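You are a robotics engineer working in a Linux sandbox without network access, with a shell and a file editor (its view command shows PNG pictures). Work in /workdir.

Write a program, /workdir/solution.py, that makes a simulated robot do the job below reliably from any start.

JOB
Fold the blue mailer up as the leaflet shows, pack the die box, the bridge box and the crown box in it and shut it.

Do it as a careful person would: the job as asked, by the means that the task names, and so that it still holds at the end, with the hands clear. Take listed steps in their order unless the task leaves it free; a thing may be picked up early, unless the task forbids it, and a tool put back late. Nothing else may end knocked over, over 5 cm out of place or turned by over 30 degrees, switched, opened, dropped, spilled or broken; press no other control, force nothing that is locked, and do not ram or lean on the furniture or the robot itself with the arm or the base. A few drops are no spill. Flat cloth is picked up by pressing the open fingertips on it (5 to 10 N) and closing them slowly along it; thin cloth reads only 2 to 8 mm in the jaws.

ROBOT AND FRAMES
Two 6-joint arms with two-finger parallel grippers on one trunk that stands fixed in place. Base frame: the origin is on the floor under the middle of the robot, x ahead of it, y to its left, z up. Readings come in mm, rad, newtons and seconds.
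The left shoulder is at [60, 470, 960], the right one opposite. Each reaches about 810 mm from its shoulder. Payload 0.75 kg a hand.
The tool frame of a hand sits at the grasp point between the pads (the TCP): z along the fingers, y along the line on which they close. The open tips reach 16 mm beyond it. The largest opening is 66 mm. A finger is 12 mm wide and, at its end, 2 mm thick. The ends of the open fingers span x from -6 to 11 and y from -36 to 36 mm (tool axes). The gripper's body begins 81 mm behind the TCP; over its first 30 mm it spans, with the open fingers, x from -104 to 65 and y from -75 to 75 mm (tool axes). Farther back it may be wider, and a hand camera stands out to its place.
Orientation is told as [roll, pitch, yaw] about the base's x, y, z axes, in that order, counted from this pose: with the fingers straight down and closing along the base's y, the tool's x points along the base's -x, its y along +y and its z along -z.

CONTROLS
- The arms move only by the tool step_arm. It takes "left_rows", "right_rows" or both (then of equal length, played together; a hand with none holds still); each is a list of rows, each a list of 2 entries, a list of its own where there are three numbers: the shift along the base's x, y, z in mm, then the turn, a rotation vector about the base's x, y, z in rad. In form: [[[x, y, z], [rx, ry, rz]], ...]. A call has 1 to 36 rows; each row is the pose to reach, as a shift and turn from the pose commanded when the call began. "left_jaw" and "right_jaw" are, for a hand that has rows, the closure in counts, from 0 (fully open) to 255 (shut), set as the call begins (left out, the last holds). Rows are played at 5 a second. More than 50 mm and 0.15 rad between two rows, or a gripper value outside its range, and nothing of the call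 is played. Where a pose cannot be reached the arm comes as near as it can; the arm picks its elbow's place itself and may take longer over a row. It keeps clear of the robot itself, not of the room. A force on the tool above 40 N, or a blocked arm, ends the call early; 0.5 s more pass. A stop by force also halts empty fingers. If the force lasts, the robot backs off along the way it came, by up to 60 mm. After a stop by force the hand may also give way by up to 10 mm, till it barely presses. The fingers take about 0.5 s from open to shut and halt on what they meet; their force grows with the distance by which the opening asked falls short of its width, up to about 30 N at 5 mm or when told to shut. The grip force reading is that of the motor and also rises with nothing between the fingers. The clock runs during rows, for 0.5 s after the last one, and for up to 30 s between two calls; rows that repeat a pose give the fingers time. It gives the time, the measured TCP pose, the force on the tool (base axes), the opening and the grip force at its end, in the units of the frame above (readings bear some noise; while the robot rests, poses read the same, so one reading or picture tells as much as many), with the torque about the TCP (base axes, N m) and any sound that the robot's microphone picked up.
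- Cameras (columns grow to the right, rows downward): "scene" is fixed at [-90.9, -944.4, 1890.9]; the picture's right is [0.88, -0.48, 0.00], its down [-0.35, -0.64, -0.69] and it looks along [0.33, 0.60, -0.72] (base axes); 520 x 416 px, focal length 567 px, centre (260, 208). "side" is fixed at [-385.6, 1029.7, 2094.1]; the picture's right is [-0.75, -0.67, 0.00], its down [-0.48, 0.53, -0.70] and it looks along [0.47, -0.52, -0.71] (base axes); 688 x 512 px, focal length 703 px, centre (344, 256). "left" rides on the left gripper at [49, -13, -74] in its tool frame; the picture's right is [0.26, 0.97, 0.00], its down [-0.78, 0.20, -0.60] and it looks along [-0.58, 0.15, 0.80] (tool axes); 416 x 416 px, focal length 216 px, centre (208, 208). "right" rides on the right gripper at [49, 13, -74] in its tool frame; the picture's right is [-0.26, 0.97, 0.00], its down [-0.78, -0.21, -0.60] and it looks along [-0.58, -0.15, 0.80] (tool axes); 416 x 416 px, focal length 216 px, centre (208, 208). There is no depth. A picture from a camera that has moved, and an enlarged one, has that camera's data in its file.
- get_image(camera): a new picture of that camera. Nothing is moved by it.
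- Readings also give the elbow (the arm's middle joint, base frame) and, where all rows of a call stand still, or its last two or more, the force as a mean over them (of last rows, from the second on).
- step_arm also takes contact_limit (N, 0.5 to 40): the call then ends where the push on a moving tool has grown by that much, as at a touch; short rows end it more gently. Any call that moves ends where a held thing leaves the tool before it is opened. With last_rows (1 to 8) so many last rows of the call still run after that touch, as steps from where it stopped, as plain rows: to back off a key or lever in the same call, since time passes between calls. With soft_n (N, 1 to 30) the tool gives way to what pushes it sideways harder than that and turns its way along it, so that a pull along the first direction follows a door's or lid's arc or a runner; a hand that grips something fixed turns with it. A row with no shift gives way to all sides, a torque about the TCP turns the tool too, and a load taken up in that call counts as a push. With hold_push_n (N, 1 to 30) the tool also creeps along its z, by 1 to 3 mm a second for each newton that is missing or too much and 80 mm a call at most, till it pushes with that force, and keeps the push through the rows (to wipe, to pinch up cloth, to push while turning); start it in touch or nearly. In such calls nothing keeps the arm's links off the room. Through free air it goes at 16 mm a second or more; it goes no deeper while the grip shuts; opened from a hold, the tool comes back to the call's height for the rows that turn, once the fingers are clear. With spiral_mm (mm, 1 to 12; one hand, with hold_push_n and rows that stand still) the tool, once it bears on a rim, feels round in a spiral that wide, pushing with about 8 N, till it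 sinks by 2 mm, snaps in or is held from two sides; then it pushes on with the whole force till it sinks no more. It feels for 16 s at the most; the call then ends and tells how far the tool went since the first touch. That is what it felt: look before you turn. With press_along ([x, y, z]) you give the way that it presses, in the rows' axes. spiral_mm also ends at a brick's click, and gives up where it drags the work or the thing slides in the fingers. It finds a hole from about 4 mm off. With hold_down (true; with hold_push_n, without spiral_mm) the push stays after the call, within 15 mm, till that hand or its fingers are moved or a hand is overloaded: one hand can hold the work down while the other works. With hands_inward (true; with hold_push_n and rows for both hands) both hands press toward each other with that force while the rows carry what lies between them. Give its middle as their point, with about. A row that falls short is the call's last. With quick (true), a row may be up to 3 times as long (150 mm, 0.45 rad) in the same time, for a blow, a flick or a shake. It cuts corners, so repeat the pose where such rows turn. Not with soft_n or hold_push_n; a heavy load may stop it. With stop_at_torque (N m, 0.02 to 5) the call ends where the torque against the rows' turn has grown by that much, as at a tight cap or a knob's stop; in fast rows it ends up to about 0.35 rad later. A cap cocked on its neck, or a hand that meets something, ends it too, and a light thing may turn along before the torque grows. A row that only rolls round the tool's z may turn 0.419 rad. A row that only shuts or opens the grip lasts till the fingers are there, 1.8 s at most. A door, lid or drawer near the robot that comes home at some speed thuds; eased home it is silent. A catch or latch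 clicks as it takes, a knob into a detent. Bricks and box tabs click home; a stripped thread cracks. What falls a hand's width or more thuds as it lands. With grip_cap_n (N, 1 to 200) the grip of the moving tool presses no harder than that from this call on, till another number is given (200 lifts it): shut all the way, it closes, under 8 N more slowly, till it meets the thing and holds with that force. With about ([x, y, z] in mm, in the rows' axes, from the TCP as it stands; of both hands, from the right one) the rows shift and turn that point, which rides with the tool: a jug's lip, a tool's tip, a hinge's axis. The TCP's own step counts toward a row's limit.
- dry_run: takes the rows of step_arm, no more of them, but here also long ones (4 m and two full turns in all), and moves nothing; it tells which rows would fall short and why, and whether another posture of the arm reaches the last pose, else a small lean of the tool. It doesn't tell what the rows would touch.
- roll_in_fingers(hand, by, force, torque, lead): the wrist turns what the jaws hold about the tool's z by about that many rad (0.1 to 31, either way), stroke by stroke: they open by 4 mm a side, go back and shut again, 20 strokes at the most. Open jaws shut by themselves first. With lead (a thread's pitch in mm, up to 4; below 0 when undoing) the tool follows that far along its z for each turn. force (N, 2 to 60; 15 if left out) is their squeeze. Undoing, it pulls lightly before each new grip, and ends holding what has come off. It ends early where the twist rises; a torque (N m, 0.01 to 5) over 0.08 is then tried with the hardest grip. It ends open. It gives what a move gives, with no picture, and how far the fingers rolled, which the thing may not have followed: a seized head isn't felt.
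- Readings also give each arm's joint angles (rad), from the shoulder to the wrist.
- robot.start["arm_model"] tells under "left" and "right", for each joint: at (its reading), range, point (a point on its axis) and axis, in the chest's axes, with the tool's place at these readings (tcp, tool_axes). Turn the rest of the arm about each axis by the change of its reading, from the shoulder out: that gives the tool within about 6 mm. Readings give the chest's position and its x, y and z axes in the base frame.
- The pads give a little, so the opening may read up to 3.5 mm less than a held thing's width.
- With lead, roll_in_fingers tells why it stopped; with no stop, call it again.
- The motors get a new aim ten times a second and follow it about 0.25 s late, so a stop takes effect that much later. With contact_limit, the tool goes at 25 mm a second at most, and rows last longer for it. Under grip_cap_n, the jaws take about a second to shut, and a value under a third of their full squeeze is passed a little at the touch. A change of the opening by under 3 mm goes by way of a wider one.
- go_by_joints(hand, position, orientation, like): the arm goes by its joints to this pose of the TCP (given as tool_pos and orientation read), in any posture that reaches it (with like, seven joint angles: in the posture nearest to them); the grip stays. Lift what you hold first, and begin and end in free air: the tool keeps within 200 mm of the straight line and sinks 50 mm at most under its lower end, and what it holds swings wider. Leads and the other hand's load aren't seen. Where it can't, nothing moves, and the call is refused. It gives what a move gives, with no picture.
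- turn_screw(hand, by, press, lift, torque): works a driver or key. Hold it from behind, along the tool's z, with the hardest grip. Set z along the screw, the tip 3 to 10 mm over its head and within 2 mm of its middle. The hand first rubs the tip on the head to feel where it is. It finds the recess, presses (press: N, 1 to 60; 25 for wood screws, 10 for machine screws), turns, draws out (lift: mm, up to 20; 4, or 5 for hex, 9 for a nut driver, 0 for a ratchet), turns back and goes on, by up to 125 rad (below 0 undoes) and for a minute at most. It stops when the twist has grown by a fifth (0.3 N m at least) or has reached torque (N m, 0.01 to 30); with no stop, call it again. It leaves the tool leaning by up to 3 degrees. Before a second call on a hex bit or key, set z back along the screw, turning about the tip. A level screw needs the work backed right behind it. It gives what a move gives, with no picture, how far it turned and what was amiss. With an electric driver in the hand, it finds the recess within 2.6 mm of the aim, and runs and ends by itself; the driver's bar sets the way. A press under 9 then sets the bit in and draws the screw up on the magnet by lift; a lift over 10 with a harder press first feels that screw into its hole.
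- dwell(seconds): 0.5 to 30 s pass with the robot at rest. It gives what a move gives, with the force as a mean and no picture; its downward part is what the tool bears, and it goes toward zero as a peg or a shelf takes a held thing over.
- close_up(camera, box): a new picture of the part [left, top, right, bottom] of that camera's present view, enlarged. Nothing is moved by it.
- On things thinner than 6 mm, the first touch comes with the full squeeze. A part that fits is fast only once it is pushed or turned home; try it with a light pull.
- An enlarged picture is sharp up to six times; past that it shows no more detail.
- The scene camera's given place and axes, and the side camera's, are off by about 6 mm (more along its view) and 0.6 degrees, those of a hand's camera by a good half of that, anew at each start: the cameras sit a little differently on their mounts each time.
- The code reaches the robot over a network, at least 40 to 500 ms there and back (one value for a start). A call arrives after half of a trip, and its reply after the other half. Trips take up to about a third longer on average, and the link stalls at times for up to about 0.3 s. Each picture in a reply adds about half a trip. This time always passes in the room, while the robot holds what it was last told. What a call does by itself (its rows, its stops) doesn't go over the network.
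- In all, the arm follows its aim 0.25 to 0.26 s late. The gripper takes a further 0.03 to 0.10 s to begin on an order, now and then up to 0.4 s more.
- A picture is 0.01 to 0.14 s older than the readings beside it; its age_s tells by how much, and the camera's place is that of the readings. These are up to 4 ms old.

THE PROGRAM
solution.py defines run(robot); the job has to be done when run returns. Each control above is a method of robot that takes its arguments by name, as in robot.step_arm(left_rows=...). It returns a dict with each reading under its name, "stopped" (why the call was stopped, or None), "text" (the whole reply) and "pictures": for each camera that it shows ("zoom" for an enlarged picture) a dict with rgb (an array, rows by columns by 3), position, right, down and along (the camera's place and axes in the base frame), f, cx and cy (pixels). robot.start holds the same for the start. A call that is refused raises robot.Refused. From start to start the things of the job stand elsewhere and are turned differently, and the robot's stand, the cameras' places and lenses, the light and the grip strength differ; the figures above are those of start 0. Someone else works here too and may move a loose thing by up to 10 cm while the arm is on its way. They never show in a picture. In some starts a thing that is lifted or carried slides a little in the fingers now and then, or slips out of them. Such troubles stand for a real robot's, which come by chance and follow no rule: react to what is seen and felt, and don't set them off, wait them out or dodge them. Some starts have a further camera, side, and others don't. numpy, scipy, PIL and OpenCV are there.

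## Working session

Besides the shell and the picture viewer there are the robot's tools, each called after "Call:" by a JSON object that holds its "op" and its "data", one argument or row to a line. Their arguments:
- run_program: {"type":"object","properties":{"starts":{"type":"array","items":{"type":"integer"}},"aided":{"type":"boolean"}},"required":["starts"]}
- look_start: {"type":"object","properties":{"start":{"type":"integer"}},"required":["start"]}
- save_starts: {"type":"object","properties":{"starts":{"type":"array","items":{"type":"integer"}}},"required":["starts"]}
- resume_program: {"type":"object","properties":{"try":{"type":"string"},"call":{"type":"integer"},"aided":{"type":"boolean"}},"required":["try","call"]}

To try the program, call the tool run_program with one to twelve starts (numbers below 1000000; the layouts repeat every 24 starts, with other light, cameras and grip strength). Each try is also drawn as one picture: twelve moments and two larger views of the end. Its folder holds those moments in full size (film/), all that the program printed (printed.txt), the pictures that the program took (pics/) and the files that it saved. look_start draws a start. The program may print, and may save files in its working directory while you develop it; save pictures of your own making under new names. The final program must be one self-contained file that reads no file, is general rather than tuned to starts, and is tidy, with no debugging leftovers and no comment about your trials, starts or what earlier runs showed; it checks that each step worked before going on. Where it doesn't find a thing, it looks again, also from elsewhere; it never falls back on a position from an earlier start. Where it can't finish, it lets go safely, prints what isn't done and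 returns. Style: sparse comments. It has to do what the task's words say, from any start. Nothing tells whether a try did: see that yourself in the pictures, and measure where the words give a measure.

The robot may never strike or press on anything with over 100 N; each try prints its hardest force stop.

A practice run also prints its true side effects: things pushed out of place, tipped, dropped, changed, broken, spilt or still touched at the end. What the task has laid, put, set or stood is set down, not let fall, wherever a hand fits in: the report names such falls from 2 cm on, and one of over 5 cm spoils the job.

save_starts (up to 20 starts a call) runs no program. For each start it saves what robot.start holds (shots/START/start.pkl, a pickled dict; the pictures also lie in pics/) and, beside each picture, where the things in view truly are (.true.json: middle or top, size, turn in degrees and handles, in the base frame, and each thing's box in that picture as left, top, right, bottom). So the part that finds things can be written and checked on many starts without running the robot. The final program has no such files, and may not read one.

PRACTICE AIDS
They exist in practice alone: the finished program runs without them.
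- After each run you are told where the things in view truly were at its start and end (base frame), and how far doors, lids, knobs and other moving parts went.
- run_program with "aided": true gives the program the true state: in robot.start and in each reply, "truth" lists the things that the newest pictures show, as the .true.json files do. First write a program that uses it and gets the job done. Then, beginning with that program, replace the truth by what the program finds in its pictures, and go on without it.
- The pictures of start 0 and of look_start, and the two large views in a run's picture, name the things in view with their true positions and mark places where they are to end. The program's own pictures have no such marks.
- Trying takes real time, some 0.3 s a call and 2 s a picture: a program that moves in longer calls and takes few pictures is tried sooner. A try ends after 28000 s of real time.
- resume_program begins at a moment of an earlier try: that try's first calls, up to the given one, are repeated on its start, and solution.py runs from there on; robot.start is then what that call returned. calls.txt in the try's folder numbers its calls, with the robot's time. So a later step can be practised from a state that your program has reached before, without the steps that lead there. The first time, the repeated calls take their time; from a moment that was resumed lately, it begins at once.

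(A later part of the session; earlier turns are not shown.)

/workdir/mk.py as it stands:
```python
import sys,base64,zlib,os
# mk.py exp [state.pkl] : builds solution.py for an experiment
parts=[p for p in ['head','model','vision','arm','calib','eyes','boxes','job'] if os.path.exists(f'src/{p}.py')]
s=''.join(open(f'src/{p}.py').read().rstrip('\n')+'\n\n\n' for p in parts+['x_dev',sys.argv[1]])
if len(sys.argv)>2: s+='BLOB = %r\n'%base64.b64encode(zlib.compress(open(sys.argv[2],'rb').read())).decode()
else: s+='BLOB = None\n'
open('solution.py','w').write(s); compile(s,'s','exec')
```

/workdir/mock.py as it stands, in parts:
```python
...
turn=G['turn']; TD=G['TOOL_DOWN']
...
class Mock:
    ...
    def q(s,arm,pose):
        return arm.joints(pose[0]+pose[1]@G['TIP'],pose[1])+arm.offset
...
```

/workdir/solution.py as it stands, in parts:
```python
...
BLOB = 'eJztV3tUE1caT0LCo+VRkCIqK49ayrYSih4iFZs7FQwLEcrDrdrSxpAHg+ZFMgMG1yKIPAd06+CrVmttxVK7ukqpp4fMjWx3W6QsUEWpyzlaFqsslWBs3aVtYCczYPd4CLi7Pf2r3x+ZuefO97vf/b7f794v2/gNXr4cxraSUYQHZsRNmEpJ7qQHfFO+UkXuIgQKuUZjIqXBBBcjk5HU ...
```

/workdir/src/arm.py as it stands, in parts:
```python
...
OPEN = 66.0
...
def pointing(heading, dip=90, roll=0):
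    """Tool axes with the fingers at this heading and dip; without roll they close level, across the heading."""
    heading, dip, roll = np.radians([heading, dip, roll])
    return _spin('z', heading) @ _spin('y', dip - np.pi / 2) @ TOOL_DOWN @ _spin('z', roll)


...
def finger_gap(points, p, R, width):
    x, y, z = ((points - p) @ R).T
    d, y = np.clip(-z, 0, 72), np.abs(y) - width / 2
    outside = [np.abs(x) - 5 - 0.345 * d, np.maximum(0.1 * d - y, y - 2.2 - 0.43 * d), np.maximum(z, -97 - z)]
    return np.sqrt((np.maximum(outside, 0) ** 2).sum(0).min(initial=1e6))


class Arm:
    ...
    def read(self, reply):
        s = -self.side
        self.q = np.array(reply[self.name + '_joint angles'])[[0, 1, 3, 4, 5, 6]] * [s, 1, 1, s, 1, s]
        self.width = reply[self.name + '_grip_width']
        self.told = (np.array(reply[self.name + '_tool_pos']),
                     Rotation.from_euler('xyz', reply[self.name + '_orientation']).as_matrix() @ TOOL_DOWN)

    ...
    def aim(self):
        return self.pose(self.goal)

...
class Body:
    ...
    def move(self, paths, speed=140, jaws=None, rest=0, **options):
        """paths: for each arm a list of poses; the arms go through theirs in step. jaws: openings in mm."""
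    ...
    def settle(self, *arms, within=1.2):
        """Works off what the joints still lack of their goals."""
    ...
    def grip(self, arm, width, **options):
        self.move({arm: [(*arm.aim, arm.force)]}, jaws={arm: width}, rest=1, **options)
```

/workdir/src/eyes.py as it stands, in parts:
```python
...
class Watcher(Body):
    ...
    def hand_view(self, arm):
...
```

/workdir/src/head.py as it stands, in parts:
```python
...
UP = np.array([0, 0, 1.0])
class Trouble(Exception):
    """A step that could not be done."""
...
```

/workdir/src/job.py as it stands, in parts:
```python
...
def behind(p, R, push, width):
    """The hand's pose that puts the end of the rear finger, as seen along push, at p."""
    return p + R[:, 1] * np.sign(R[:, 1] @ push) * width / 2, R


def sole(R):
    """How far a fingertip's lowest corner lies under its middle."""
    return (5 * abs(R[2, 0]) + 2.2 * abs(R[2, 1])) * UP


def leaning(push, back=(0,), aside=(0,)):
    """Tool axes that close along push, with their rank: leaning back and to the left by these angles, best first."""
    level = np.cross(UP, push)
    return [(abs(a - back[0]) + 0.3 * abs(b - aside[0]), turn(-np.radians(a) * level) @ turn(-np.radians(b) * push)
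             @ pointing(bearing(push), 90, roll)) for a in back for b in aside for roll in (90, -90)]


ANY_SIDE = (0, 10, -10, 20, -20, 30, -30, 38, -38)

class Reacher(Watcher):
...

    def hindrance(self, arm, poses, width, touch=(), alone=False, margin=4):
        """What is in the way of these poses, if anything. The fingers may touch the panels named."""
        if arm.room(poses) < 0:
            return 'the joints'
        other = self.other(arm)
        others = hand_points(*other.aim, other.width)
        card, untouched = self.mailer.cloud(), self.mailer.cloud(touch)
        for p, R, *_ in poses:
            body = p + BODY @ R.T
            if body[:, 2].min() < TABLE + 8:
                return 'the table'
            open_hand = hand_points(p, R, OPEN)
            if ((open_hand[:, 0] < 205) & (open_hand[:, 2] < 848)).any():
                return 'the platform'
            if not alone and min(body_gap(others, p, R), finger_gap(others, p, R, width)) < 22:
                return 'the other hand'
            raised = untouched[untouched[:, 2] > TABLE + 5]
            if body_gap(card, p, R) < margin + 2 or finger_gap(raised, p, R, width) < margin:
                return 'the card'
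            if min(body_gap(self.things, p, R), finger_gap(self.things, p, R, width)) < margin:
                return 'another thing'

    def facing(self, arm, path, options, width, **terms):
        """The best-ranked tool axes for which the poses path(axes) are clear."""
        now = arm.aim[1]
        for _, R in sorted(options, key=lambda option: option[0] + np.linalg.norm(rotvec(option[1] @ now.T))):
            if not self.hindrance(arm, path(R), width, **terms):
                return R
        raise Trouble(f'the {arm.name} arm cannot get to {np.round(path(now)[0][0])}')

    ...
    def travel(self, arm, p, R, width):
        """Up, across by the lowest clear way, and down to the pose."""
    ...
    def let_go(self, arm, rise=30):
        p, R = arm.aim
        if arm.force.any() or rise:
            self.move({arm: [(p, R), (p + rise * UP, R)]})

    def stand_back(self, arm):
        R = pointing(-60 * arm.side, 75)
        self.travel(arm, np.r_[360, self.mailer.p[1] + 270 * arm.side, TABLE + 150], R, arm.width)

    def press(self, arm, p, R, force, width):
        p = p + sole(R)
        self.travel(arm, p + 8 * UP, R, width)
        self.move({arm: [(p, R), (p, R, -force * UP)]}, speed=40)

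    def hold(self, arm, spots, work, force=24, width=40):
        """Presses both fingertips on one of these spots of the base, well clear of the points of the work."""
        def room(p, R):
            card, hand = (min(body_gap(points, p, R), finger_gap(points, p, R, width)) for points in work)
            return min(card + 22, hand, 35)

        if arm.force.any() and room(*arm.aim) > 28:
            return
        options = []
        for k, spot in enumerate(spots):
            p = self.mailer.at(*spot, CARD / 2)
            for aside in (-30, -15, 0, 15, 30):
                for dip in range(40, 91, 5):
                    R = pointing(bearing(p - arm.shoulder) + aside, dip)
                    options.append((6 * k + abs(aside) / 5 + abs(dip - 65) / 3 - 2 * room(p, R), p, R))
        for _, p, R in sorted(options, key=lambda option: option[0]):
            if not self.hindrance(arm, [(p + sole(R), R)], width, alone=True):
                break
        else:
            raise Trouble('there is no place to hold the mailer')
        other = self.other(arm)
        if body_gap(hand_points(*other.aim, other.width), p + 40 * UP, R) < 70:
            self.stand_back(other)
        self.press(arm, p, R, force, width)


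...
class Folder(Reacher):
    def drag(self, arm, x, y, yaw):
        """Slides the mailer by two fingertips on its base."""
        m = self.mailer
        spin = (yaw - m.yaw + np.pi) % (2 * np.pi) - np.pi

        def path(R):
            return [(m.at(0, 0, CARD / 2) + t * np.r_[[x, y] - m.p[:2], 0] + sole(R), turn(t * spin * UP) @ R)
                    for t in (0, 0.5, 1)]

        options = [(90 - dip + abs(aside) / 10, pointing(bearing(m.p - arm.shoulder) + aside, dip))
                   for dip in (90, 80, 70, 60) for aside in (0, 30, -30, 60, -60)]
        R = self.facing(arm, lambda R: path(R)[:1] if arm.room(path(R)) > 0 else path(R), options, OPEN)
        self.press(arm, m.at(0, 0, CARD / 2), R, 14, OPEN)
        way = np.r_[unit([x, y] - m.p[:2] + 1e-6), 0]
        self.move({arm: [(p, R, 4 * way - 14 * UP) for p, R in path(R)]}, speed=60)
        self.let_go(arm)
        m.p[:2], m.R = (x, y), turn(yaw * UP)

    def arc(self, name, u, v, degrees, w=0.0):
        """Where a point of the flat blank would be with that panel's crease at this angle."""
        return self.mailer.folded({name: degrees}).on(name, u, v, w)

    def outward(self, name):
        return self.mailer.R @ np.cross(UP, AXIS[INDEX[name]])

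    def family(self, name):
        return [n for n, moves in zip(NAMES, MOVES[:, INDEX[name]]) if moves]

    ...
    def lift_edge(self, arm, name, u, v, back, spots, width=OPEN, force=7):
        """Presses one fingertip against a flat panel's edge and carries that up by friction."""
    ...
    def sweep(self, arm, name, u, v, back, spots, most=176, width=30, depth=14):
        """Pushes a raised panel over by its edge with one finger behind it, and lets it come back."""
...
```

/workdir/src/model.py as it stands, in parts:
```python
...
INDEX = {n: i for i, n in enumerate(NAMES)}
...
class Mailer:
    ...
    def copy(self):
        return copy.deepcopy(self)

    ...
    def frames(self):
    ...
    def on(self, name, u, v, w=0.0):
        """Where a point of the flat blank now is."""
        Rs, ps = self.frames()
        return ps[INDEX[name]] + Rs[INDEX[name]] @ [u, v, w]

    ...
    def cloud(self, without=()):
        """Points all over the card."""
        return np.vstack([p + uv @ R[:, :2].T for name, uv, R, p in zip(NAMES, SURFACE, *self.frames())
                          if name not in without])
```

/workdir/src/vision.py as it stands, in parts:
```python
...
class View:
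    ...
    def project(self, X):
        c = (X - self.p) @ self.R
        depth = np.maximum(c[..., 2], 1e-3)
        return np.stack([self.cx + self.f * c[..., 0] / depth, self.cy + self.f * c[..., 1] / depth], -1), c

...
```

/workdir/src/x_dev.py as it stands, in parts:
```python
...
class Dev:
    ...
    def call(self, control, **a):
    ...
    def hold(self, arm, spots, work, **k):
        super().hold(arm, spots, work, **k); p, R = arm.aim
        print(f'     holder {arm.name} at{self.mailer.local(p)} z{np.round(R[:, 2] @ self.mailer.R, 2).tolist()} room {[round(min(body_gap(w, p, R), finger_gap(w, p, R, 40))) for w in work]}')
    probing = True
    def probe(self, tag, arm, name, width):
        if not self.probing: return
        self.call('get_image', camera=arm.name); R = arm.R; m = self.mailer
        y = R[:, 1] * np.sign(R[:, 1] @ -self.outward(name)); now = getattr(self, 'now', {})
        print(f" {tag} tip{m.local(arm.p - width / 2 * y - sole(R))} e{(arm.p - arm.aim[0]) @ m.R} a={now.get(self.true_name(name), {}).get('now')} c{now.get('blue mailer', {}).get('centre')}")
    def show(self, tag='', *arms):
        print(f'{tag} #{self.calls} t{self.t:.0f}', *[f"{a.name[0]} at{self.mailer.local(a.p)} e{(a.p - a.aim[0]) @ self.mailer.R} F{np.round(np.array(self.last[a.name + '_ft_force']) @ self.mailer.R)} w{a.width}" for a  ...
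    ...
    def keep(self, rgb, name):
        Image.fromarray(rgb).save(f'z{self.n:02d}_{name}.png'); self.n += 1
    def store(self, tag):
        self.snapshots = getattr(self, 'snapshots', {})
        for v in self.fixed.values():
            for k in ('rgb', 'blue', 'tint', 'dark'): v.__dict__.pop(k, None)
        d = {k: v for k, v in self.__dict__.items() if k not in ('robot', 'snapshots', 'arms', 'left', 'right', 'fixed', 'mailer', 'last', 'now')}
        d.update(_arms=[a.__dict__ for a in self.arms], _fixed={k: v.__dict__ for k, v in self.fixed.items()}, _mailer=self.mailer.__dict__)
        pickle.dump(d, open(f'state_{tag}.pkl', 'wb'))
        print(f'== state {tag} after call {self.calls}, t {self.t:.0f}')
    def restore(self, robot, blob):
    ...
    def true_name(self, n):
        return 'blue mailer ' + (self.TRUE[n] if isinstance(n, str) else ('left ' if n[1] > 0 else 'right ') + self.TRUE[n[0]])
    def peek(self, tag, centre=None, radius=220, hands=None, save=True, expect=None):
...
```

```bash
cd /workdir
python - <<'E'
s=open('src/job.py').read()
a=s.index("    def drag("); b=s.index("    def arc(")
s=s[:a]+'''    def pinch(self, arm, p, R, width=30, away=40):
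        """Comes in along the fingers and shuts them on card."""
        self.travel(arm, p - away * R[:, 2], R, width)
        self.move({arm: [(p, R)]}, speed=80)
        self.settle(arm, within=2)
        self.grip(arm, 0)

    def unpinch(self, arm, width=30, away=40):
        self.move({arm: [arm.aim]})
        self.grip(arm, width)
        p, R = arm.aim
        self.move({arm: [(p - away * R[:, 2], R)]}, speed=100)

    def by_ear(self, arm, states, skews=(30, 20, 40, 10, 0, -15, -30)):
        """Pinches the left back ear; gives the hand's poses for these states of the mailer."""
        ear = 'back_ear', 1

        def path(grasp):
            return [(m.on(ear, 95, 115), m.frames()[0][INDEX[ear]] @ grasp) for m in [self.mailer] + states]

        options = [(5 * k + roll / 90, flatwise(-90 - skew, roll)) for k, skew in enumerate(skews) for roll in (0, 180)]
        for _, grasp in sorted(options, key=lambda option: option[0]):
            poses = path(grasp)
            why = arm.room(poses) < 0 or any(self.hindrance(arm, [pose], 10, [ear], mailer=m)
                                             for pose, m in zip(poses, [self.mailer] + states))
            if not why:
                self.pinch(arm, *poses[0])
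                return poses[1:]
        raise Trouble('the back ear cannot be pinched')

    def shift(self, arm, x, y, yaw):
        """Slides the blank to this place by its ear."""
        m, states = self.mailer, []
        spin = (yaw - m.yaw + np.pi) % (2 * np.pi) - np.pi
        for t in (1 / 3, 2 / 3, 1):
            states.append(m.copy())
            states[-1].p, states[-1].R = m.p + t * np.r_[[x, y] - m.p[:2], 0], turn(t * spin * UP) @ m.R
        poses = self.by_ear(arm, states, (0, -15, 15, -30, 30))
        self.probe('pinched', arm, ('back_ear', 1), 0)
        self.move({arm: [(p + 2 * UP, R) for p, R in poses] + poses[-1:]}, speed=90)
        m.p, m.R = states[-1].p, states[-1].R
        self.probe('moved', arm, ('back_ear', 1), 0)
        self.unpinch(arm)

'''+s[b:]
s=s.replace('''ANY_SIDE = (''','''def flatwise(heading, roll):
    """Tool axes, in a flat panel's axes, with the fingers on both its faces."""
    return pointing(heading, 0, 90 + roll)


ANY_SIDE = (''')
s=s.replace("alone=False, margin=4):","alone=False, margin=4, mailer=None):")
s=s.replace("        card, untouched = self.mailer.cloud(), self.mailer.cloud(touch)","        mailer = mailer or self.mailer\n        card, untouched = mailer.cloud(), mailer.cloud(touch)")
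s=s.replace("def hold(self, arm, spots, work, force=24, width=40):","def hold(self, arm, spots, work, force=24, width=14):")
open('src/job.py','w').write(s)
s=open('src/x_dev.py').read()
s=s.replace("finger_gap(w, p, R, 40)","finger_gap(w, p, R, 14)").replace("""c{now.get('blue mailer', {}).get('centre')}")""","""c{now.get('blue mailer', {}).get('centre')} w{arm.width}")""")
open('src/x_dev.py','w').write(s)
E
cat > src/e9.py <<'E'
class X(Dev, Folder): pass
def run(robot):
    b = X.__new__(X).restore(robot, BLOB)
    m = b.mailer; L, R = b.arms; b.peek('0', hands=[], save=False)
    b.let_go(R); b.stand_back(R)
    b.shift(L, 392, 185, np.radians(20)); b.peek('dragged', hands=[L]); print(m.p, np.degrees(m.yaw)); b.store('dragged')
    b.lift_edge(R, 'front', -121.5, -70, (35, 30, 25, 20), [(40, -30), (40, 0), (40, 30)]); b.show('', L); b.peek('lifted', expect={'front': 25}); b.store('lifted')
    if m['front'] > 4:
        b.sweep(R, 'front', -121.5, -65, (35, 30, 25, 20), [(40, 0), (40, 30), (40, 55)]); b.show('', L); b.peek('swept', expect={'front': 90}); b.store('swept')
E
python mk.py e9 runs/023_start22/state_lifted.pkl && python mock.py | tail -22
```

```text
  peek 0 t 0
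  peek dragged t 26
[392.  185.  741.5] 20.0
     right z[0.47, 0.34, -0.81] x[ 0.2 -0.9 -0.3]
     holder left at[ 40.  -30.    3.6] z[0.12, -0.4, -0.91] room [45, 34]
 #80 t54 l at[ 40.  -30.    3.6] e[0. 0. 0.] F[0. 0. 0.] w14.0
  peek lifted t 54
     right z[0.33, 0.62, -0.71] x[ 0.3 -0.8 -0.6]
     holder left at[40.   0.   3.6] z[0.03, -0.42, -0.91] room [14, 51]
 #90 t73 l at[40.   0.   3.6] e[0. 0. 0.] F[0. 0. 0.] w14.0
  peek swept t 73
```

Call:
{"op": "resume_program", "data": {
  "try": "023_start22",
  "call": 51,
  "aided": true
}}

```text
start 22: the program ran to its end; ended at 171 s after 48 calls; force stops 0; side effects: case mailer is still touched; picture: runs/032_start22/film.png
truly, at the start (base frame, mm): blue mailer middle [374.0, 163.0, 741.0], turned -80.0 degrees; die box middle [587.0, -188.0, 755.0], turned -87.0 degrees; blue mailer inside top [378.0, 164.0, 743.0], turned -80.0 degrees; bridge box middle [502.0, -183.0, 754.0], turned -94.0 degrees; crown box middle [422.0, -178.0, 754.0], turned -100.0 degrees; blue mailer front wall middle [286.0, 148.0, 741.0], turned to 0.0 degrees (shut 90.0, open 0.0); blue mailer right front ear middle [306.0, 40.0, 741.0], turned to -0.0 degrees (shut 90.0, open 0.0); blue mailer right outer wall middle [395.0, 44.0, 741.0], turned to -0.0 degrees (shut 90.0, open 0.0); blue mailer right wall top middle [401.0, 9.0, 741.0], turned to 0.0 degrees (shut 90.0, open 0.0); blue mailer back wall middle [461.0, 179.0, 741.0], turned to 0.0 degrees (shut 90.0, open 0.0); blue mailer left front ear middle [268.0, 256.0, 741.0], turned to -0.0 degrees (shut 90.0, open 0.0); blue mailer right back ear middle [479.0, 70.0, 741.0], turned to 0.0 degrees (shut 90.0, open 0.0); blue mailer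 left outer wall middle [353.0, 282.0, 741.0], turned to -0.0 degrees (shut 90.0, open 0.0); blue mailer right inner wall middle [407.0, -26.0, 741.0], turned to 0.0 degrees (shut 90.0, open 0.0); blue mailer left wall top middle [346.0, 318.0, 741.0], turned to 0.0 degrees (shut 90.0, open 0.0); blue mailer left back ear middle [441.0, 287.0, 741.0], turned to 0.0 degrees (shut 90.0, open 0.0)
truly, at the end (base frame, mm): blue mailer middle [394.0, 188.0, 741.0], turned -70.0 degrees; die box middle [587.0, -188.0, 755.0], turned -87.0 degrees; blue mailer inside top [397.0, 190.0, 743.0], turned -70.0 degrees; bridge box middle [502.0, -183.0, 754.0], turned -94.0 degrees; crown box middle [422.0, -178.0, 754.0], turned -100.0 degrees; blue mailer back wall middle [477.0, 219.0, 741.0], turned to 0.0 degrees (shut 90.0, open 0.0); blue mailer right back ear middle [514.0, 115.0, 742.0], turned to 0.2 degrees (shut 90.0, open 0.0); blue mailer right outer wall middle [435.0, 75.0, 742.0], turned to 0.1 degrees (shut 90.0, open 0.0); blue mailer right front ear middle [349.0, 55.0, 742.0], turned to 0.0 degrees (shut 90.0, open 0.0); blue mailer left back ear middle [446.0, 300.0, 767.0], turned to 85.6 degrees (shut 90.0, open 0.0); blue mailer front wall middle [310.0, 158.0, 742.0], turned to 1.0 degrees (shut 90.0, open 0.0); blue mailer right wall top middle [448.0, 41.0, 742.0], turned to 1.0 degrees (shut 90.0, open 0.0); blue mailer lid middle [559.0, 249.0, 742.0], turned to 0.1 degrees (shut 90.0, open 0.0); blue mailer left outer wall middle [352.0, 302.0, 742.0], turned to 0.1 degrees (shut 90.0, open 0.0); blue mailer right lid wing middle [594.0, 155.0, 742.0], turned to 0.2 degrees (shut 90.0, open 0.0); blue mailer right inner wall middle [460.0, 8.0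, 742.0], turned to -0.0 degrees (shut 90.0, open 0.0)
truly, parts that move: blue mailer front wall turns from 90 (shut) to 0 (open) degrees: 0 at the start, 0 to 1 on the way, 1 at the end; blue mailer right front ear turns from 90 (shut) to 0 (open) degrees: -0 at the start, -0 to -0 on the way, 0 at the end; blue mailer right outer wall turns from 90 (shut) to 0 (open) degrees: -0 at the start, -0.2 to 0.1 on the way, 0.1 at the end; blue mailer right wall top turns from 90 (shut) to 0 (open) degrees: 0 at the start, 0 to 1.7 on the way, 1 at the end; blue mailer back wall turns from 90 (shut) to 0 (open) degrees: 0 at the start, 0 to 0.1 on the way, 0 at the end; blue mailer left front ear turns from 90 (shut) to 0 (open) degrees: -0 at the start, -0 to -0 on the way, 0 at the end; blue mailer right back ear turns from 90 (shut) to 0 (open) degrees: 0 at the start, 0 to 0.2 on the way, 0.2 at the end; blue mailer left outer wall turns from 90 (shut) to 0 (open) degrees: -0 at the start, -0 to 0.1 on the way, 0.1 at the end
   0 [385.0, 161.0, 742.0] -83.0 0 rwt=2
 pinched tip[95.6 86.6 30.2] e[ 0.6 -0.5  0.4] a=86.5 c[387.0, 164.0, 742.0] w1.8
 moved tip[95.3 84.9 30.6] e[ 0.3 -2.2  0.8] a=86.0 c[392.0, 188.0, 742.0] w1.8
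   dragged [392.0, 188.0, 742.0] -70.0 0 lbe=86
[393.7 186.  741.5] 19.50647092838483
== state dragged after call 69, t 131
     right z[0.47, 0.34, -0.81] x[ 0.2 -0.9 -0.3]
     holder left at[ 40.  -30.    3.6] z[0.02, -0.42, -0.91] room [55, 51]
 touch tip[-127.2  -70.2   -0.1] e[ 1.2 -0.3  2.5] a=0.2 c[393.0, 188.0, 741.0] w65.8
 in 1 tip[-122.1  -68.9   -0.9] e[-2.7  1.1  0.4] a=0.1 c[393.0, 188.0, 741.0] w65.8
 in 3 tip[-122.2  -68.7   -1.5] e[-2.7  1.5 -0.3] a=0.1 c[393.0, 188.0, 741.0] w65.8
 in 5 tip[-121.4  -69.    -1. ] e[0.  1.2 0.4] a=0.1 c[393.0, 188.0, 741.0] w65.8
 in 7 tip[-120.5  -69.5   -0.4] e[0.7 1.  1.2] a=0.3 c[394.0, 188.0, 741.0] w65.8
 10 tip[-90.4 -90.6  17.3] e[ 29.5 -21.4   7.1] a=1.0 c[394.0, 188.0, 741.0] w65.7
 22 tip[-87.2 -88.1  32.1] e[ 28.9 -18.7   8.9] a=1.0 c[394.0, 188.0, 741.0] w65.7
 33 tip[-84.  -87.7  42.5] e[ 26.4 -18.4   8.2] a=1.0 c[394.0, 188.0, 741.0] w65.7
 56 tip[-78.6 -80.2  56.1] e[ 13.9 -10.7   2.9] a=1.0 c[394.0, 188.0, 741.0] w65.7
 #95 t168 l at[ 39.4 -28.4   3. ] e[-0.6  1.6 -0.7] F[ 2. -3. 25.] w13.4
   lifted [394.0, 188.0, 741.0] -70.0 0 fw=1 lbe=86 rwt=1
== state lifted after call 99, t 168
```

```bash
cd /workdir && cat > src/e10.py <<'E'
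class X(Dev, Folder):
    def test(self, arm, name, u, v, back, aside, force=7):
        m = self.mailer; out = self.outward(name); width = OPEN
        def at(R, away=0.0, up=0.0): return behind(m.at(u, v, 0) + sole(R) + away * out + up * UP, R, -out, width)
        try: R = Folder.facing(self, arm, lambda R: [at(R, 8), at(R, 0, 20)], leaning(-out, (back,), (aside,)), width, touch=self.family(name))
        except Trouble: return print(back, aside, 'no')
        push = -out
        def st(img=True):
            if img: self.call('get_image', camera=arm.name)
            Rr = arm.R; y = Rr[:, 1] * np.sign(Rr[:, 1] @ push); t = arm.p - width / 2 * y - sole(Rr) - m.at(u, v, -1.5); now = getattr(self, 'now', {})
            a = sum(now.get(self.true_name(n), {}).get('now', 0) * k for n, k in zip((name, ('top', -1), ('outer', -1)), (63, 70, 135))) * np.pi / 180
            return f"({t @ push:.1f},{t[2]:.1f}" + (f"|{a:.1f})" if img else ')')
        self.travel(arm, *at(R, 7, 7), width)
        log = f'b{back} a{aside} x{np.round(R[:, 0] @ m.R, 1).tolist()} '
        self.move({arm: [(*at(R, 7, -1.5), -2.5 * UP)]}, speed=30); log += st(False)
        self.move({arm: [(*at(R, -2, -1.5), 3 * push - 2 * UP)]}, speed=30); log += st(False)
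        self.move({arm: [(*at(R, 0, -1.5), force * push - 2 * UP)]}, speed=30); log += st()
        if hasattr(self.robot, 'close_up'):
            v_ = self.hand_view(arm); px = v_.project(m.at(u, v, 0))[0]; px = np.clip(px, 36, 380)
            self.keep(self.call('close_up', camera=arm.name, box=[int(px[0] - 35), int(px[1] - 35), int(px[0] + 35), int(px[1] + 35)])['pictures']['zoom']['rgb'], f'b{back}a{aside}')
        for up in (0, 3, 7, 12):
            self.move({arm: [(*at(R, 0, up), force * push)]}, speed=12); log += st()
            if (arm.p - arm.aim[0]) @ push > 10: break
        print(log)
        self.move({arm: [at(R, 8, 20)]})
def run(robot):
    b = X.__new__(X).restore(robot, BLOB)
    m = b.mailer; L, R = b.arms
    b.press(L, m.at(10, 0, 1.5), pointing(-50, 75), 24, 30)
    for back, aside in ((35, 0), (35, -20), (20, 0), (20, -20), (10, -20), (45, 0), (35, -35), (20, -35), (35, 15)):
        b.test(R, ('inner', -1), 0, -223.2, back, aside)
E
python mk.py e10 runs/032_start22/state_dragged.pkl && python mock.py | tail -22
```

```text
b35 a0 x[-1.0, -0.0, -0.0] (-7.0,-0.0)(2.0,0.0)(-0.0,0.0|0.0)(0.0,1.5|0.0)(0.0,4.5|0.0)(0.0,8.5|0.0)(0.0,13.5|0.0)
35 -20 no
b20 a0 x[-1.0, -0.0, -0.0] (-7.0,-0.0)(2.0,0.0)(-0.0,-0.0|0.0)(-0.0,1.5|0.0)(0.0,4.5|0.0)(0.0,8.5|0.0)(0.0,13.5|0.0)
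20 -20 no
10 -20 no
b45 a0 x[-1.0, -0.0, -0.0] (-7.0,-0.0)(2.0,0.0)(-0.0,0.0|0.0)(-0.0,1.5|0.0)(0.0,4.5|0.0)(0.0,8.5|0.0)(0.0,13.5|0.0)
35 -35 no
20 -35 no
b35 a15 x[-1.0, 0.1, -0.2] (-7.0,-0.0)(2.0,0.0)(-0.0,-0.0|0.0)(-0.0,1.5|0.0)(0.0,4.5|0.0)(0.0,8.5|0.0)(0.0,13.5|0.0)
```

```bash
cd /workdir && sed -i 's/for back, aside in .*/for back, aside in ((35, 0), (35, 20), (20, 0), (20, 20), (10, 20), (45, 0), (35, 35), (20, 35)):/' src/e10.py && python mk.py e10 runs/032_start22/state_dragged.pkl && python mock.py | cut -c1-60
```

```text
b35 a0 x[-1.0, -0.0, -0.0] (-7.0,-0.0)(2.0,0.0)(-0.0,0.0|0.0
b35 a20 x[-0.9, 0.2, -0.3] (-7.0,-0.0)(2.0,0.0)(-0.0,0.0|0.0
b20 a0 x[-1.0, -0.0, -0.0] (-7.0,-0.0)(2.0,0.0)(-0.0,-0.0|0.
b20 a20 x[-0.9, 0.1, -0.3] (-7.0,-0.0)(2.0,0.0)(-0.0,-0.0|0.
b10 a20 x[-0.9, 0.1, -0.3] (-7.0,-0.0)(2.0,0.0)(-0.0,0.0|0.0
b45 a0 x[-1.0, -0.0, -0.0] (-7.0,-0.0)(2.0,0.0)(-0.0,0.0|0.0
35 35 no
20 35 no
```

Call:
{"op": "resume_program", "data": {
  "try": "032_start22",
  "call": 69,
  "aided": true
}}

```text
start 22: the program crashed; ended at 148 s after 7 calls; force stops 1, the hardest at 40 N; side effects: case mailer is still touched; picture: runs/033_start22/film.png
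truly, at the start (base frame, mm): blue mailer middle [374.0, 163.0, 741.0], turned -80.0 degrees; die box middle [587.0, -188.0, 755.0], turned -87.0 degrees; blue mailer inside top [378.0, 164.0, 743.0], turned -80.0 degrees; bridge box middle [502.0, -183.0, 754.0], turned -94.0 degrees; crown box middle [422.0, -178.0, 754.0], turned -100.0 degrees; blue mailer front wall middle [286.0, 148.0, 741.0], turned to 0.0 degrees (shut 90.0, open 0.0); blue mailer right front ear middle [306.0, 40.0, 741.0], turned to -0.0 degrees (shut 90.0, open 0.0); blue mailer right outer wall middle [395.0, 44.0, 741.0], turned to -0.0 degrees (shut 90.0, open 0.0); blue mailer right wall top middle [401.0, 9.0, 741.0], turned to 0.0 degrees (shut 90.0, open 0.0); blue mailer back wall middle [461.0, 179.0, 741.0], turned to 0.0 degrees (shut 90.0, open 0.0); blue mailer left front ear middle [268.0, 256.0, 741.0], turned to -0.0 degrees (shut 90.0, open 0.0); blue mailer right back ear middle [479.0, 70.0, 741.0], turned to 0.0 degrees (shut 90.0, open 0.0); blue mailer left outer wall middle [353.0, 282.0, 741.0], turned to -0.0 degrees (shut 90.0, open 0.0); blue mailer right inner wall middle [407.0, -26.0, 741.0], turned to 0.0 degrees (shut 90.0, open 0.0); blue mailer left wall top middle [346.0, 318.0, 741.0], turned to 0.0 degrees (shut 90.0, open 0.0); blue mailer left back ear middle [441.0, 287.0, 741.0], turned to 0.0 degrees (shut 90.0, open 0.0)
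truly, at the end (base frame, mm): blue mailer middle [391.0, 189.0, 741.0], turned -71.0 degrees; die box middle [587.0, -188.0, 755.0], turned -87.0 degrees; blue mailer inside top [395.0, 191.0, 743.0], turned -71.0 degrees; bridge box middle [502.0, -183.0, 754.0], turned -94.0 degrees; crown box middle [422.0, -178.0, 754.0], turned -100.0 degrees; blue mailer right inner wall middle [455.0, 8.0, 743.0], turned to -0.0 degrees (shut 90.0, open 0.0); blue mailer right wall top middle [443.0, 42.0, 742.0], turned to 0.8 degrees (shut 90.0, open 0.0); blue mailer back wall middle [475.0, 219.0, 741.0], turned to -0.0 degrees (shut 90.0, open 0.0); blue mailer right outer wall middle [431.0, 75.0, 742.0], turned to 0.6 degrees (shut 90.0, open 0.0); blue mailer front wall middle [307.0, 160.0, 742.0], turned to 0.2 degrees (shut 90.0, open 0.0); blue mailer left back ear middle [445.0, 301.0, 767.0], turned to 85.5 degrees (shut 90.0, open 0.0); blue mailer left outer wall middle [351.0, 304.0, 742.0], turned to 0.2 degrees (shut 90.0, open 0.0); blue mailer right back ear middle [510.0, 115.0, 742.0], turned to 0.2 degrees (shut 90.0, open 0.0); blue mailer right front ear middle [345.0, 57.0, 742.0], turned to 0.0 degrees (shut 90.0, open 0.0); blue mailer left front ear middle [272.0, 264.0, 742.0], turned to 0.1 degrees (shut 90.0, open 0.0); blue mailer left wall top middle [339.0, 337.0, 742.0], turned to -0.0 degrees (shut 90.0, open 0.0)
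truly, parts that move: blue mailer front wall turns from 90 (shut) to 0 (open) degrees: 0 at the start, 0 to 0.2 on the way, 0.2 at the end; blue mailer right front ear turns from 90 (shut) to 0 (open) degrees: -0 at the start, -0 to -0 on the way, 0 at the end; blue mailer right outer wall turns from 90 (shut) to 0 (open) degrees: -0 at the start, -0.2 to 0.6 on the way, 0.6 at the end; blue mailer right wall top turns from 90 (shut) to 0 (open) degrees: 0 at the start, 0 to 1.7 on the way, 0.8 at the end; blue mailer back wall turns from 90 (shut) to 0 (open) degrees: 0 at the start, 0 to 0.1 on the way, -0 at the end; blue mailer left front ear turns from 90 (shut) to 0 (open) degrees: -0 at the start, -0 to 0.1 on the way, 0.1 at the end; blue mailer right back ear turns from 90 (shut) to 0 (open) degrees: 0 at the start, 0 to 0.2 on the way, 0.2 at the end; blue mailer left outer wall turns from 90 (shut) to 0 (open) degrees: -0 at the start, -0 to 0.2 on the way, 0.2 at the end
   !! stopped in row 1 (left hand): the force on the tool passed its limit at 40 N (the readings are from after the stop); the commanded pose is now the measured one None []
Traceback (most recent call last):
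  File "solution.py", line 1198, in run
    b.test(R, ('inner', -1), 0, -223.2, back, aside)
    ~~~~~~^^^^^^^^^^^^^^^^^^^^^^^^^^^^^^^^^^^^^^^^^^
  File "solution.py", line 1184, in test
    self.move({arm: [(*at(R, 0, -1.5), force * push - 2 * UP)]}, speed=30); log += st()
    ~~~~~~~~~^^^^^^^^^^^^^^^^^^^^^^^^^^^^^^^^^^^^^^^^^^^^^^^^^^^^^^^^^^^^^
  File "solution.py", line 596, in move
    self.play(poses, options)
    ~~~~~~~~~^^^^^^^^^^^^^^^^
  File "solution.py", line 619, in play
    raise Trouble(f"a move was cut short: {reply['stopped'] or short[0]}")
<run_path>.Trouble: a move was cut short: stopped in row 1 (left hand): the force on the tool passed its limit at 40 N (the readings are from after the stop); the commanded pose is now the measured one
```

```bash
cd /workdir && sed -i 's/pointing(-50, 75), 24, 30)/pointing(-50, 65), 19, 30); b.show("hold", L)/; s/        print(log)/        print(log, "LF", np.array(self.last["left_ft_force"]))/' src/e10.py && python mk.py e10 runs/032_start22/state_dragged.pkl
```

```text
(no output)
```

Call:
{"op": "resume_program", "data": {
  "try": "032_start22",
  "call": 69,
  "aided": true
}}

```text
start 22: the program crashed; ended at 148 s after 7 calls; force stops 1, the hardest at 40 N; side effects: case mailer is still touched; picture: runs/034_start22/film.png
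truly, at the start (base frame, mm): blue mailer middle [374.0, 163.0, 741.0], turned -80.0 degrees; die box middle [587.0, -188.0, 755.0], turned -87.0 degrees; blue mailer inside top [378.0, 164.0, 743.0], turned -80.0 degrees; bridge box middle [502.0, -183.0, 754.0], turned -94.0 degrees; crown box middle [422.0, -178.0, 754.0], turned -100.0 degrees; blue mailer front wall middle [286.0, 148.0, 741.0], turned to 0.0 degrees (shut 90.0, open 0.0); blue mailer right front ear middle [306.0, 40.0, 741.0], turned to -0.0 degrees (shut 90.0, open 0.0); blue mailer right outer wall middle [395.0, 44.0, 741.0], turned to -0.0 degrees (shut 90.0, open 0.0); blue mailer right wall top middle [401.0, 9.0, 741.0], turned to 0.0 degrees (shut 90.0, open 0.0); blue mailer back wall middle [461.0, 179.0, 741.0], turned to 0.0 degrees (shut 90.0, open 0.0); blue mailer left front ear middle [268.0, 256.0, 741.0], turned to -0.0 degrees (shut 90.0, open 0.0); blue mailer right back ear middle [479.0, 70.0, 741.0], turned to 0.0 degrees (shut 90.0, open 0.0); blue mailer left outer wall middle [353.0, 282.0, 741.0], turned to -0.0 degrees (shut 90.0, open 0.0); blue mailer right inner wall middle [407.0, -26.0, 741.0], turned to 0.0 degrees (shut 90.0, open 0.0); blue mailer left wall top middle [346.0, 318.0, 741.0], turned to 0.0 degrees (shut 90.0, open 0.0); blue mailer left back ear middle [441.0, 287.0, 741.0], turned to 0.0 degrees (shut 90.0, open 0.0)
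truly, at the end (base frame, mm): blue mailer middle [392.0, 189.0, 741.0], turned -71.0 degrees; die box middle [587.0, -188.0, 755.0], turned -87.0 degrees; blue mailer inside top [395.0, 190.0, 743.0], turned -71.0 degrees; bridge box middle [502.0, -183.0, 754.0], turned -94.0 degrees; crown box middle [422.0, -178.0, 754.0], turned -100.0 degrees; blue mailer right inner wall middle [456.0, 8.0, 743.0], turned to 0.1 degrees (shut 90.0, open 0.0); blue mailer right wall top middle [444.0, 41.0, 742.0], turned to 0.7 degrees (shut 90.0, open 0.0); blue mailer back wall middle [476.0, 219.0, 741.0], turned to -0.0 degrees (shut 90.0, open 0.0); blue mailer right outer wall middle [432.0, 75.0, 742.0], turned to 0.5 degrees (shut 90.0, open 0.0); blue mailer front wall middle [308.0, 159.0, 742.0], turned to 0.3 degrees (shut 90.0, open 0.0); blue mailer left back ear middle [445.0, 300.0, 767.0], turned to 85.5 degrees (shut 90.0, open 0.0); blue mailer left outer wall middle [351.0, 303.0, 742.0], turned to 0.3 degrees (shut 90.0, open 0.0); blue mailer right back ear middle [511.0, 114.0, 742.0], turned to 0.2 degrees (shut 90.0, open 0.0); blue mailer right front ear middle [346.0, 56.0, 742.0], turned to 0.1 degrees (shut 90.0, open 0.0); blue mailer left front ear middle [272.0, 263.0, 742.0], turned to 0.3 degrees (shut 90.0, open 0.0); blue mailer left wall top middle [339.0, 337.0, 742.0], turned to 0.0 degrees (shut 90.0, open 0.0)
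truly, parts that move: blue mailer front wall turns from 90 (shut) to 0 (open) degrees: 0 at the start, 0 to 0.3 on the way, 0.3 at the end; blue mailer right front ear turns from 90 (shut) to 0 (open) degrees: -0 at the start, -0 to 0.1 on the way, 0.1 at the end; blue mailer right outer wall turns from 90 (shut) to 0 (open) degrees: -0 at the start, -0 to 0.6 on the way, 0.5 at the end; blue mailer right wall top turns from 90 (shut) to 0 (open) degrees: 0 at the start, 0 to 1 on the way, 0.7 at the end; blue mailer back wall turns from 90 (shut) to 0 (open) degrees: 0 at the start, 0 to 0 on the way, -0 at the end; blue mailer left front ear turns from 90 (shut) to 0 (open) degrees: -0 at the start, -0 to 0.3 on the way, 0.3 at the end; blue mailer right back ear turns from 90 (shut) to 0 (open) degrees: 0 at the start, 0 to 0.2 on the way, 0.2 at the end; blue mailer left outer wall turns from 90 (shut) to 0 (open) degrees: -0 at the start, -0 to 0.4 on the way, 0.3 at the end
hold #71 t140 l at[9.6 0.5 3.3] e[-0.4  0.5 -0.3] F[ 3. -2. 16.] w30.0
   !! stopped in row 1 (left hand): the force on the tool passed its limit at 40 N (the readings are from after the stop); the commanded pose is now the measured one None []
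Traceback (most recent call last):
  File "solution.py", line 1198, in run
    b.test(R, ('inner', -1), 0, -223.2, back, aside)
    ~~~~~~^^^^^^^^^^^^^^^^^^^^^^^^^^^^^^^^^^^^^^^^^^
  File "solution.py", line 1184, in test
    self.move({arm: [(*at(R, 0, -1.5), force * push - 2 * UP)]}, speed=30); log += st()
    ~~~~~~~~~^^^^^^^^^^^^^^^^^^^^^^^^^^^^^^^^^^^^^^^^^^^^^^^^^^^^^^^^^^^^^
  File "solution.py", line 596, in move
    self.play(poses, options)
    ~~~~~~~~~^^^^^^^^^^^^^^^^
  File "solution.py", line 619, in play
    raise Trouble(f"a move was cut short: {reply['stopped'] or short[0]}")
<run_path>.Trouble: a move was cut short: stopped in row 1 (left hand): the force on the tool passed its limit at 40 N (the readings are from after the stop); the commanded pose is now the measured one
```

```bash
cd /workdir && tail -8 runs/034_start22/calls.txt | cut -c1-600; ls runs/034_start22/film runs/034_start22/pics | head -30
```

```text
69 132.1 s get_image
70 137.6 s step_arm
71 139.9 s step_arm
72 141.1 s step_arm
73 143.9 s step_arm
74 145.2 s step_arm
75 146.5 s step_arm
76 147.9 s step_arm
runs/034_start22/film:
00_131s.png
01_131s.png
02_140s.png
03_140s.png
04_140s.png
05_140s.png
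06_148s.png
07_148s.png
08_148s.png
09_148s.png
10_148s.png
11_148s.png

runs/034_start22/pics:
093_left.json
093_left.png
```

View /workdir/runs/034_start22/film.png

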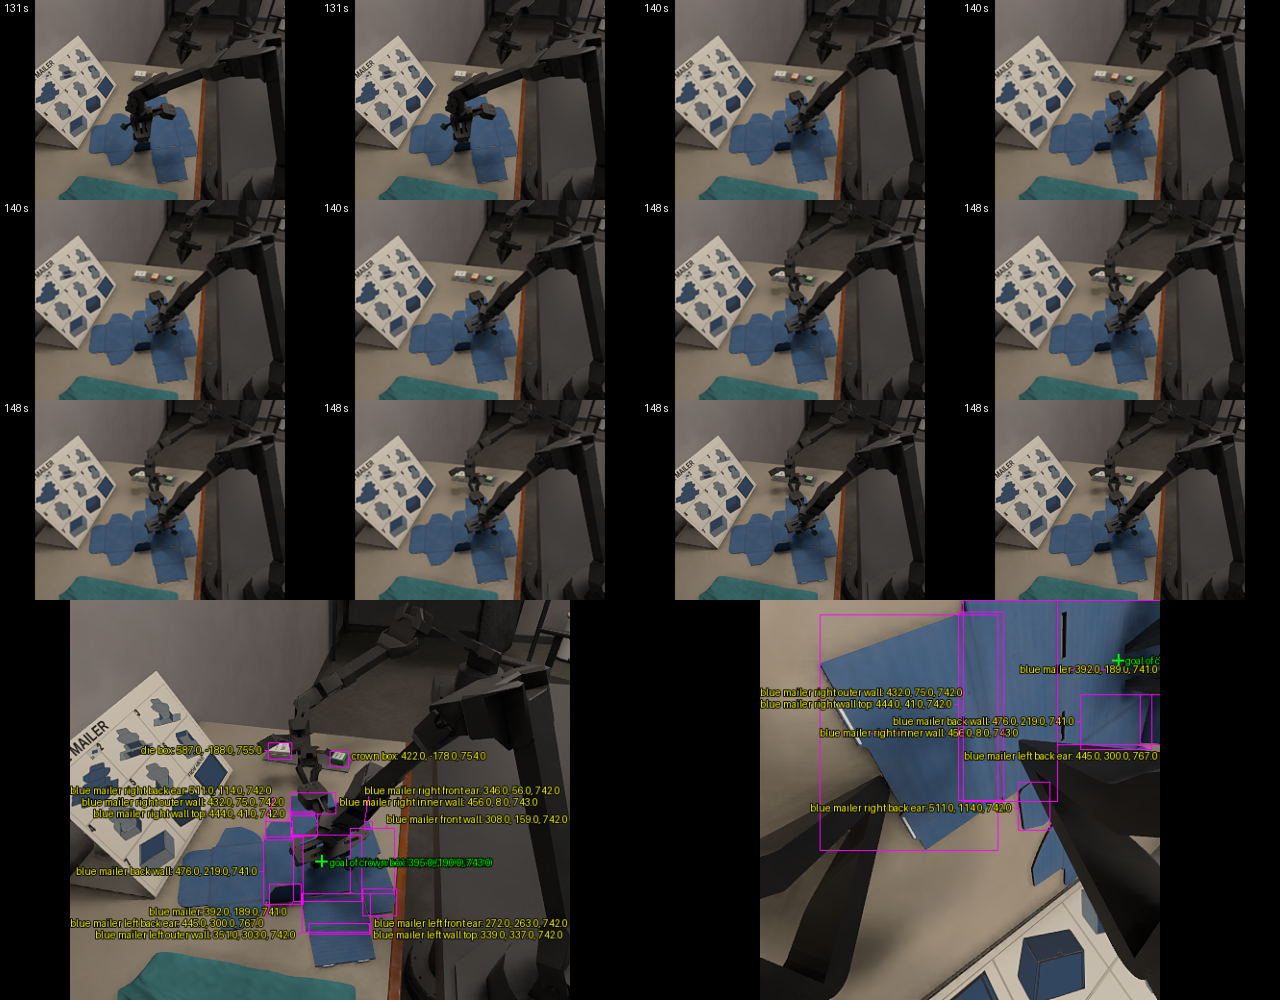

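```bash
cd /workdir && python - <<'E'
s=open('src/e10.py').read()
s=s.replace('''            return f"({t @ push:.1f}''','''            if self.verbose: print('   R', t @ m.R, np.array(self.last['right_ft_force']) @ m.R, 'L', (self.left.p - self.left.aim[0]) @ m.R, np.array(self.last['left_ft_force']) @ m.R, np.round(self.last['left_ft_torque'], 2).tolist())
            return f"({t @ push:.1f}''')
s=s.replace("class X(Dev, Folder):\n","class X(Dev, Folder):\n    verbose = True\n")
s=s.replace('''        self.move({arm: [(*at(R, 0, -1.5), force * push - 2 * UP)]}, speed=30); log += st()
''','''        self.move({arm: [(*at(R, 0, -1.5), (force - 1.5) * push - 2 * UP)]}, speed=30); log += st(False)
        self.move({arm: [(*at(R, 0, -1.5), force * push - 2 * UP)]}, speed=30); log += st()
''').replace("force=7)","force=6)")
s=s.replace('''        b.test(R, ('inner', -1), 0, -223.2, back, aside)''','''        try: b.test(R, ('inner', -1), 0, -223.2, back, aside); b.verbose = False
        except Trouble:
            b.show('stopped'); b.let_go(R); b.let_go(L); b.press(L, m.at(10, 0, 1.5), pointing(-50, 90), 19, 30); b.show("hold", L); b.verbose = True''')
s=s.replace('b.show("hold", L)\n','b.show("hold", L); print(L.q.round(2).tolist())\n',1)
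open('src/e10.py','w').write(s)
E
python mk.py e10 runs/032_start22/state_dragged.pkl && python mock.py | cut -c1-100 | head -5
```

```text
   MOCK call 70 left joint limit [-0.6  0.5  2.1 -0.6  0.2  0.9]
   MOCK call 71 left joint limit [-0.6  0.5  2.1 -0.6  0.2  0.9]
hold #71 t7 l at[10.   0.   3.6] e[0. 0. 0.] F[0. 0. 0.] w29.5
[-0.63, 0.5, 2.08, -0.61, 0.18, 0.93]
   MOCK call 72 left joint limit [-0.6  0.5  2.1 -0.6  0.2  0.9]Traceback (most recent call last):
  File "/workdir/mock.py", line 74, in <module>
    G['run'](robot)
    ~~~~~~~~^^^^^^^
  File "solution.py", line 1201, in run
    try: b.test(R, ('inner', -1), 0, -223.2, back, aside); b.verbose = False
         ~~~~~~^^^^^^^^^^^^^^^^^^^^^^^^^^^^^^^^^^^^^^^^^^
  File "solution.py", line 1184, in test
    self.move({arm: [(*at(R, 7, -1.5), -2.5 * UP)]}, speed=30); log += st(False)
                                                                       ~~^^^^^^^
  File "solution.py", line 1180, in st
    if self.verbose: print('   R', t @ m.R, np.array(self.last['right_ft_force']) @ m.R, 'L', (self.left.p - self.left.aim[0]) @ m.R, np.array(self.last['left_ft_force']) @ m.R, np.round(self.last['left_ft_torque'], 2).tolist())
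                                                                                                                                                                                           ~~~~~~~~~^^^^^^^^^^^^^^^^^^
KeyError: 'left_ft_torque'
```

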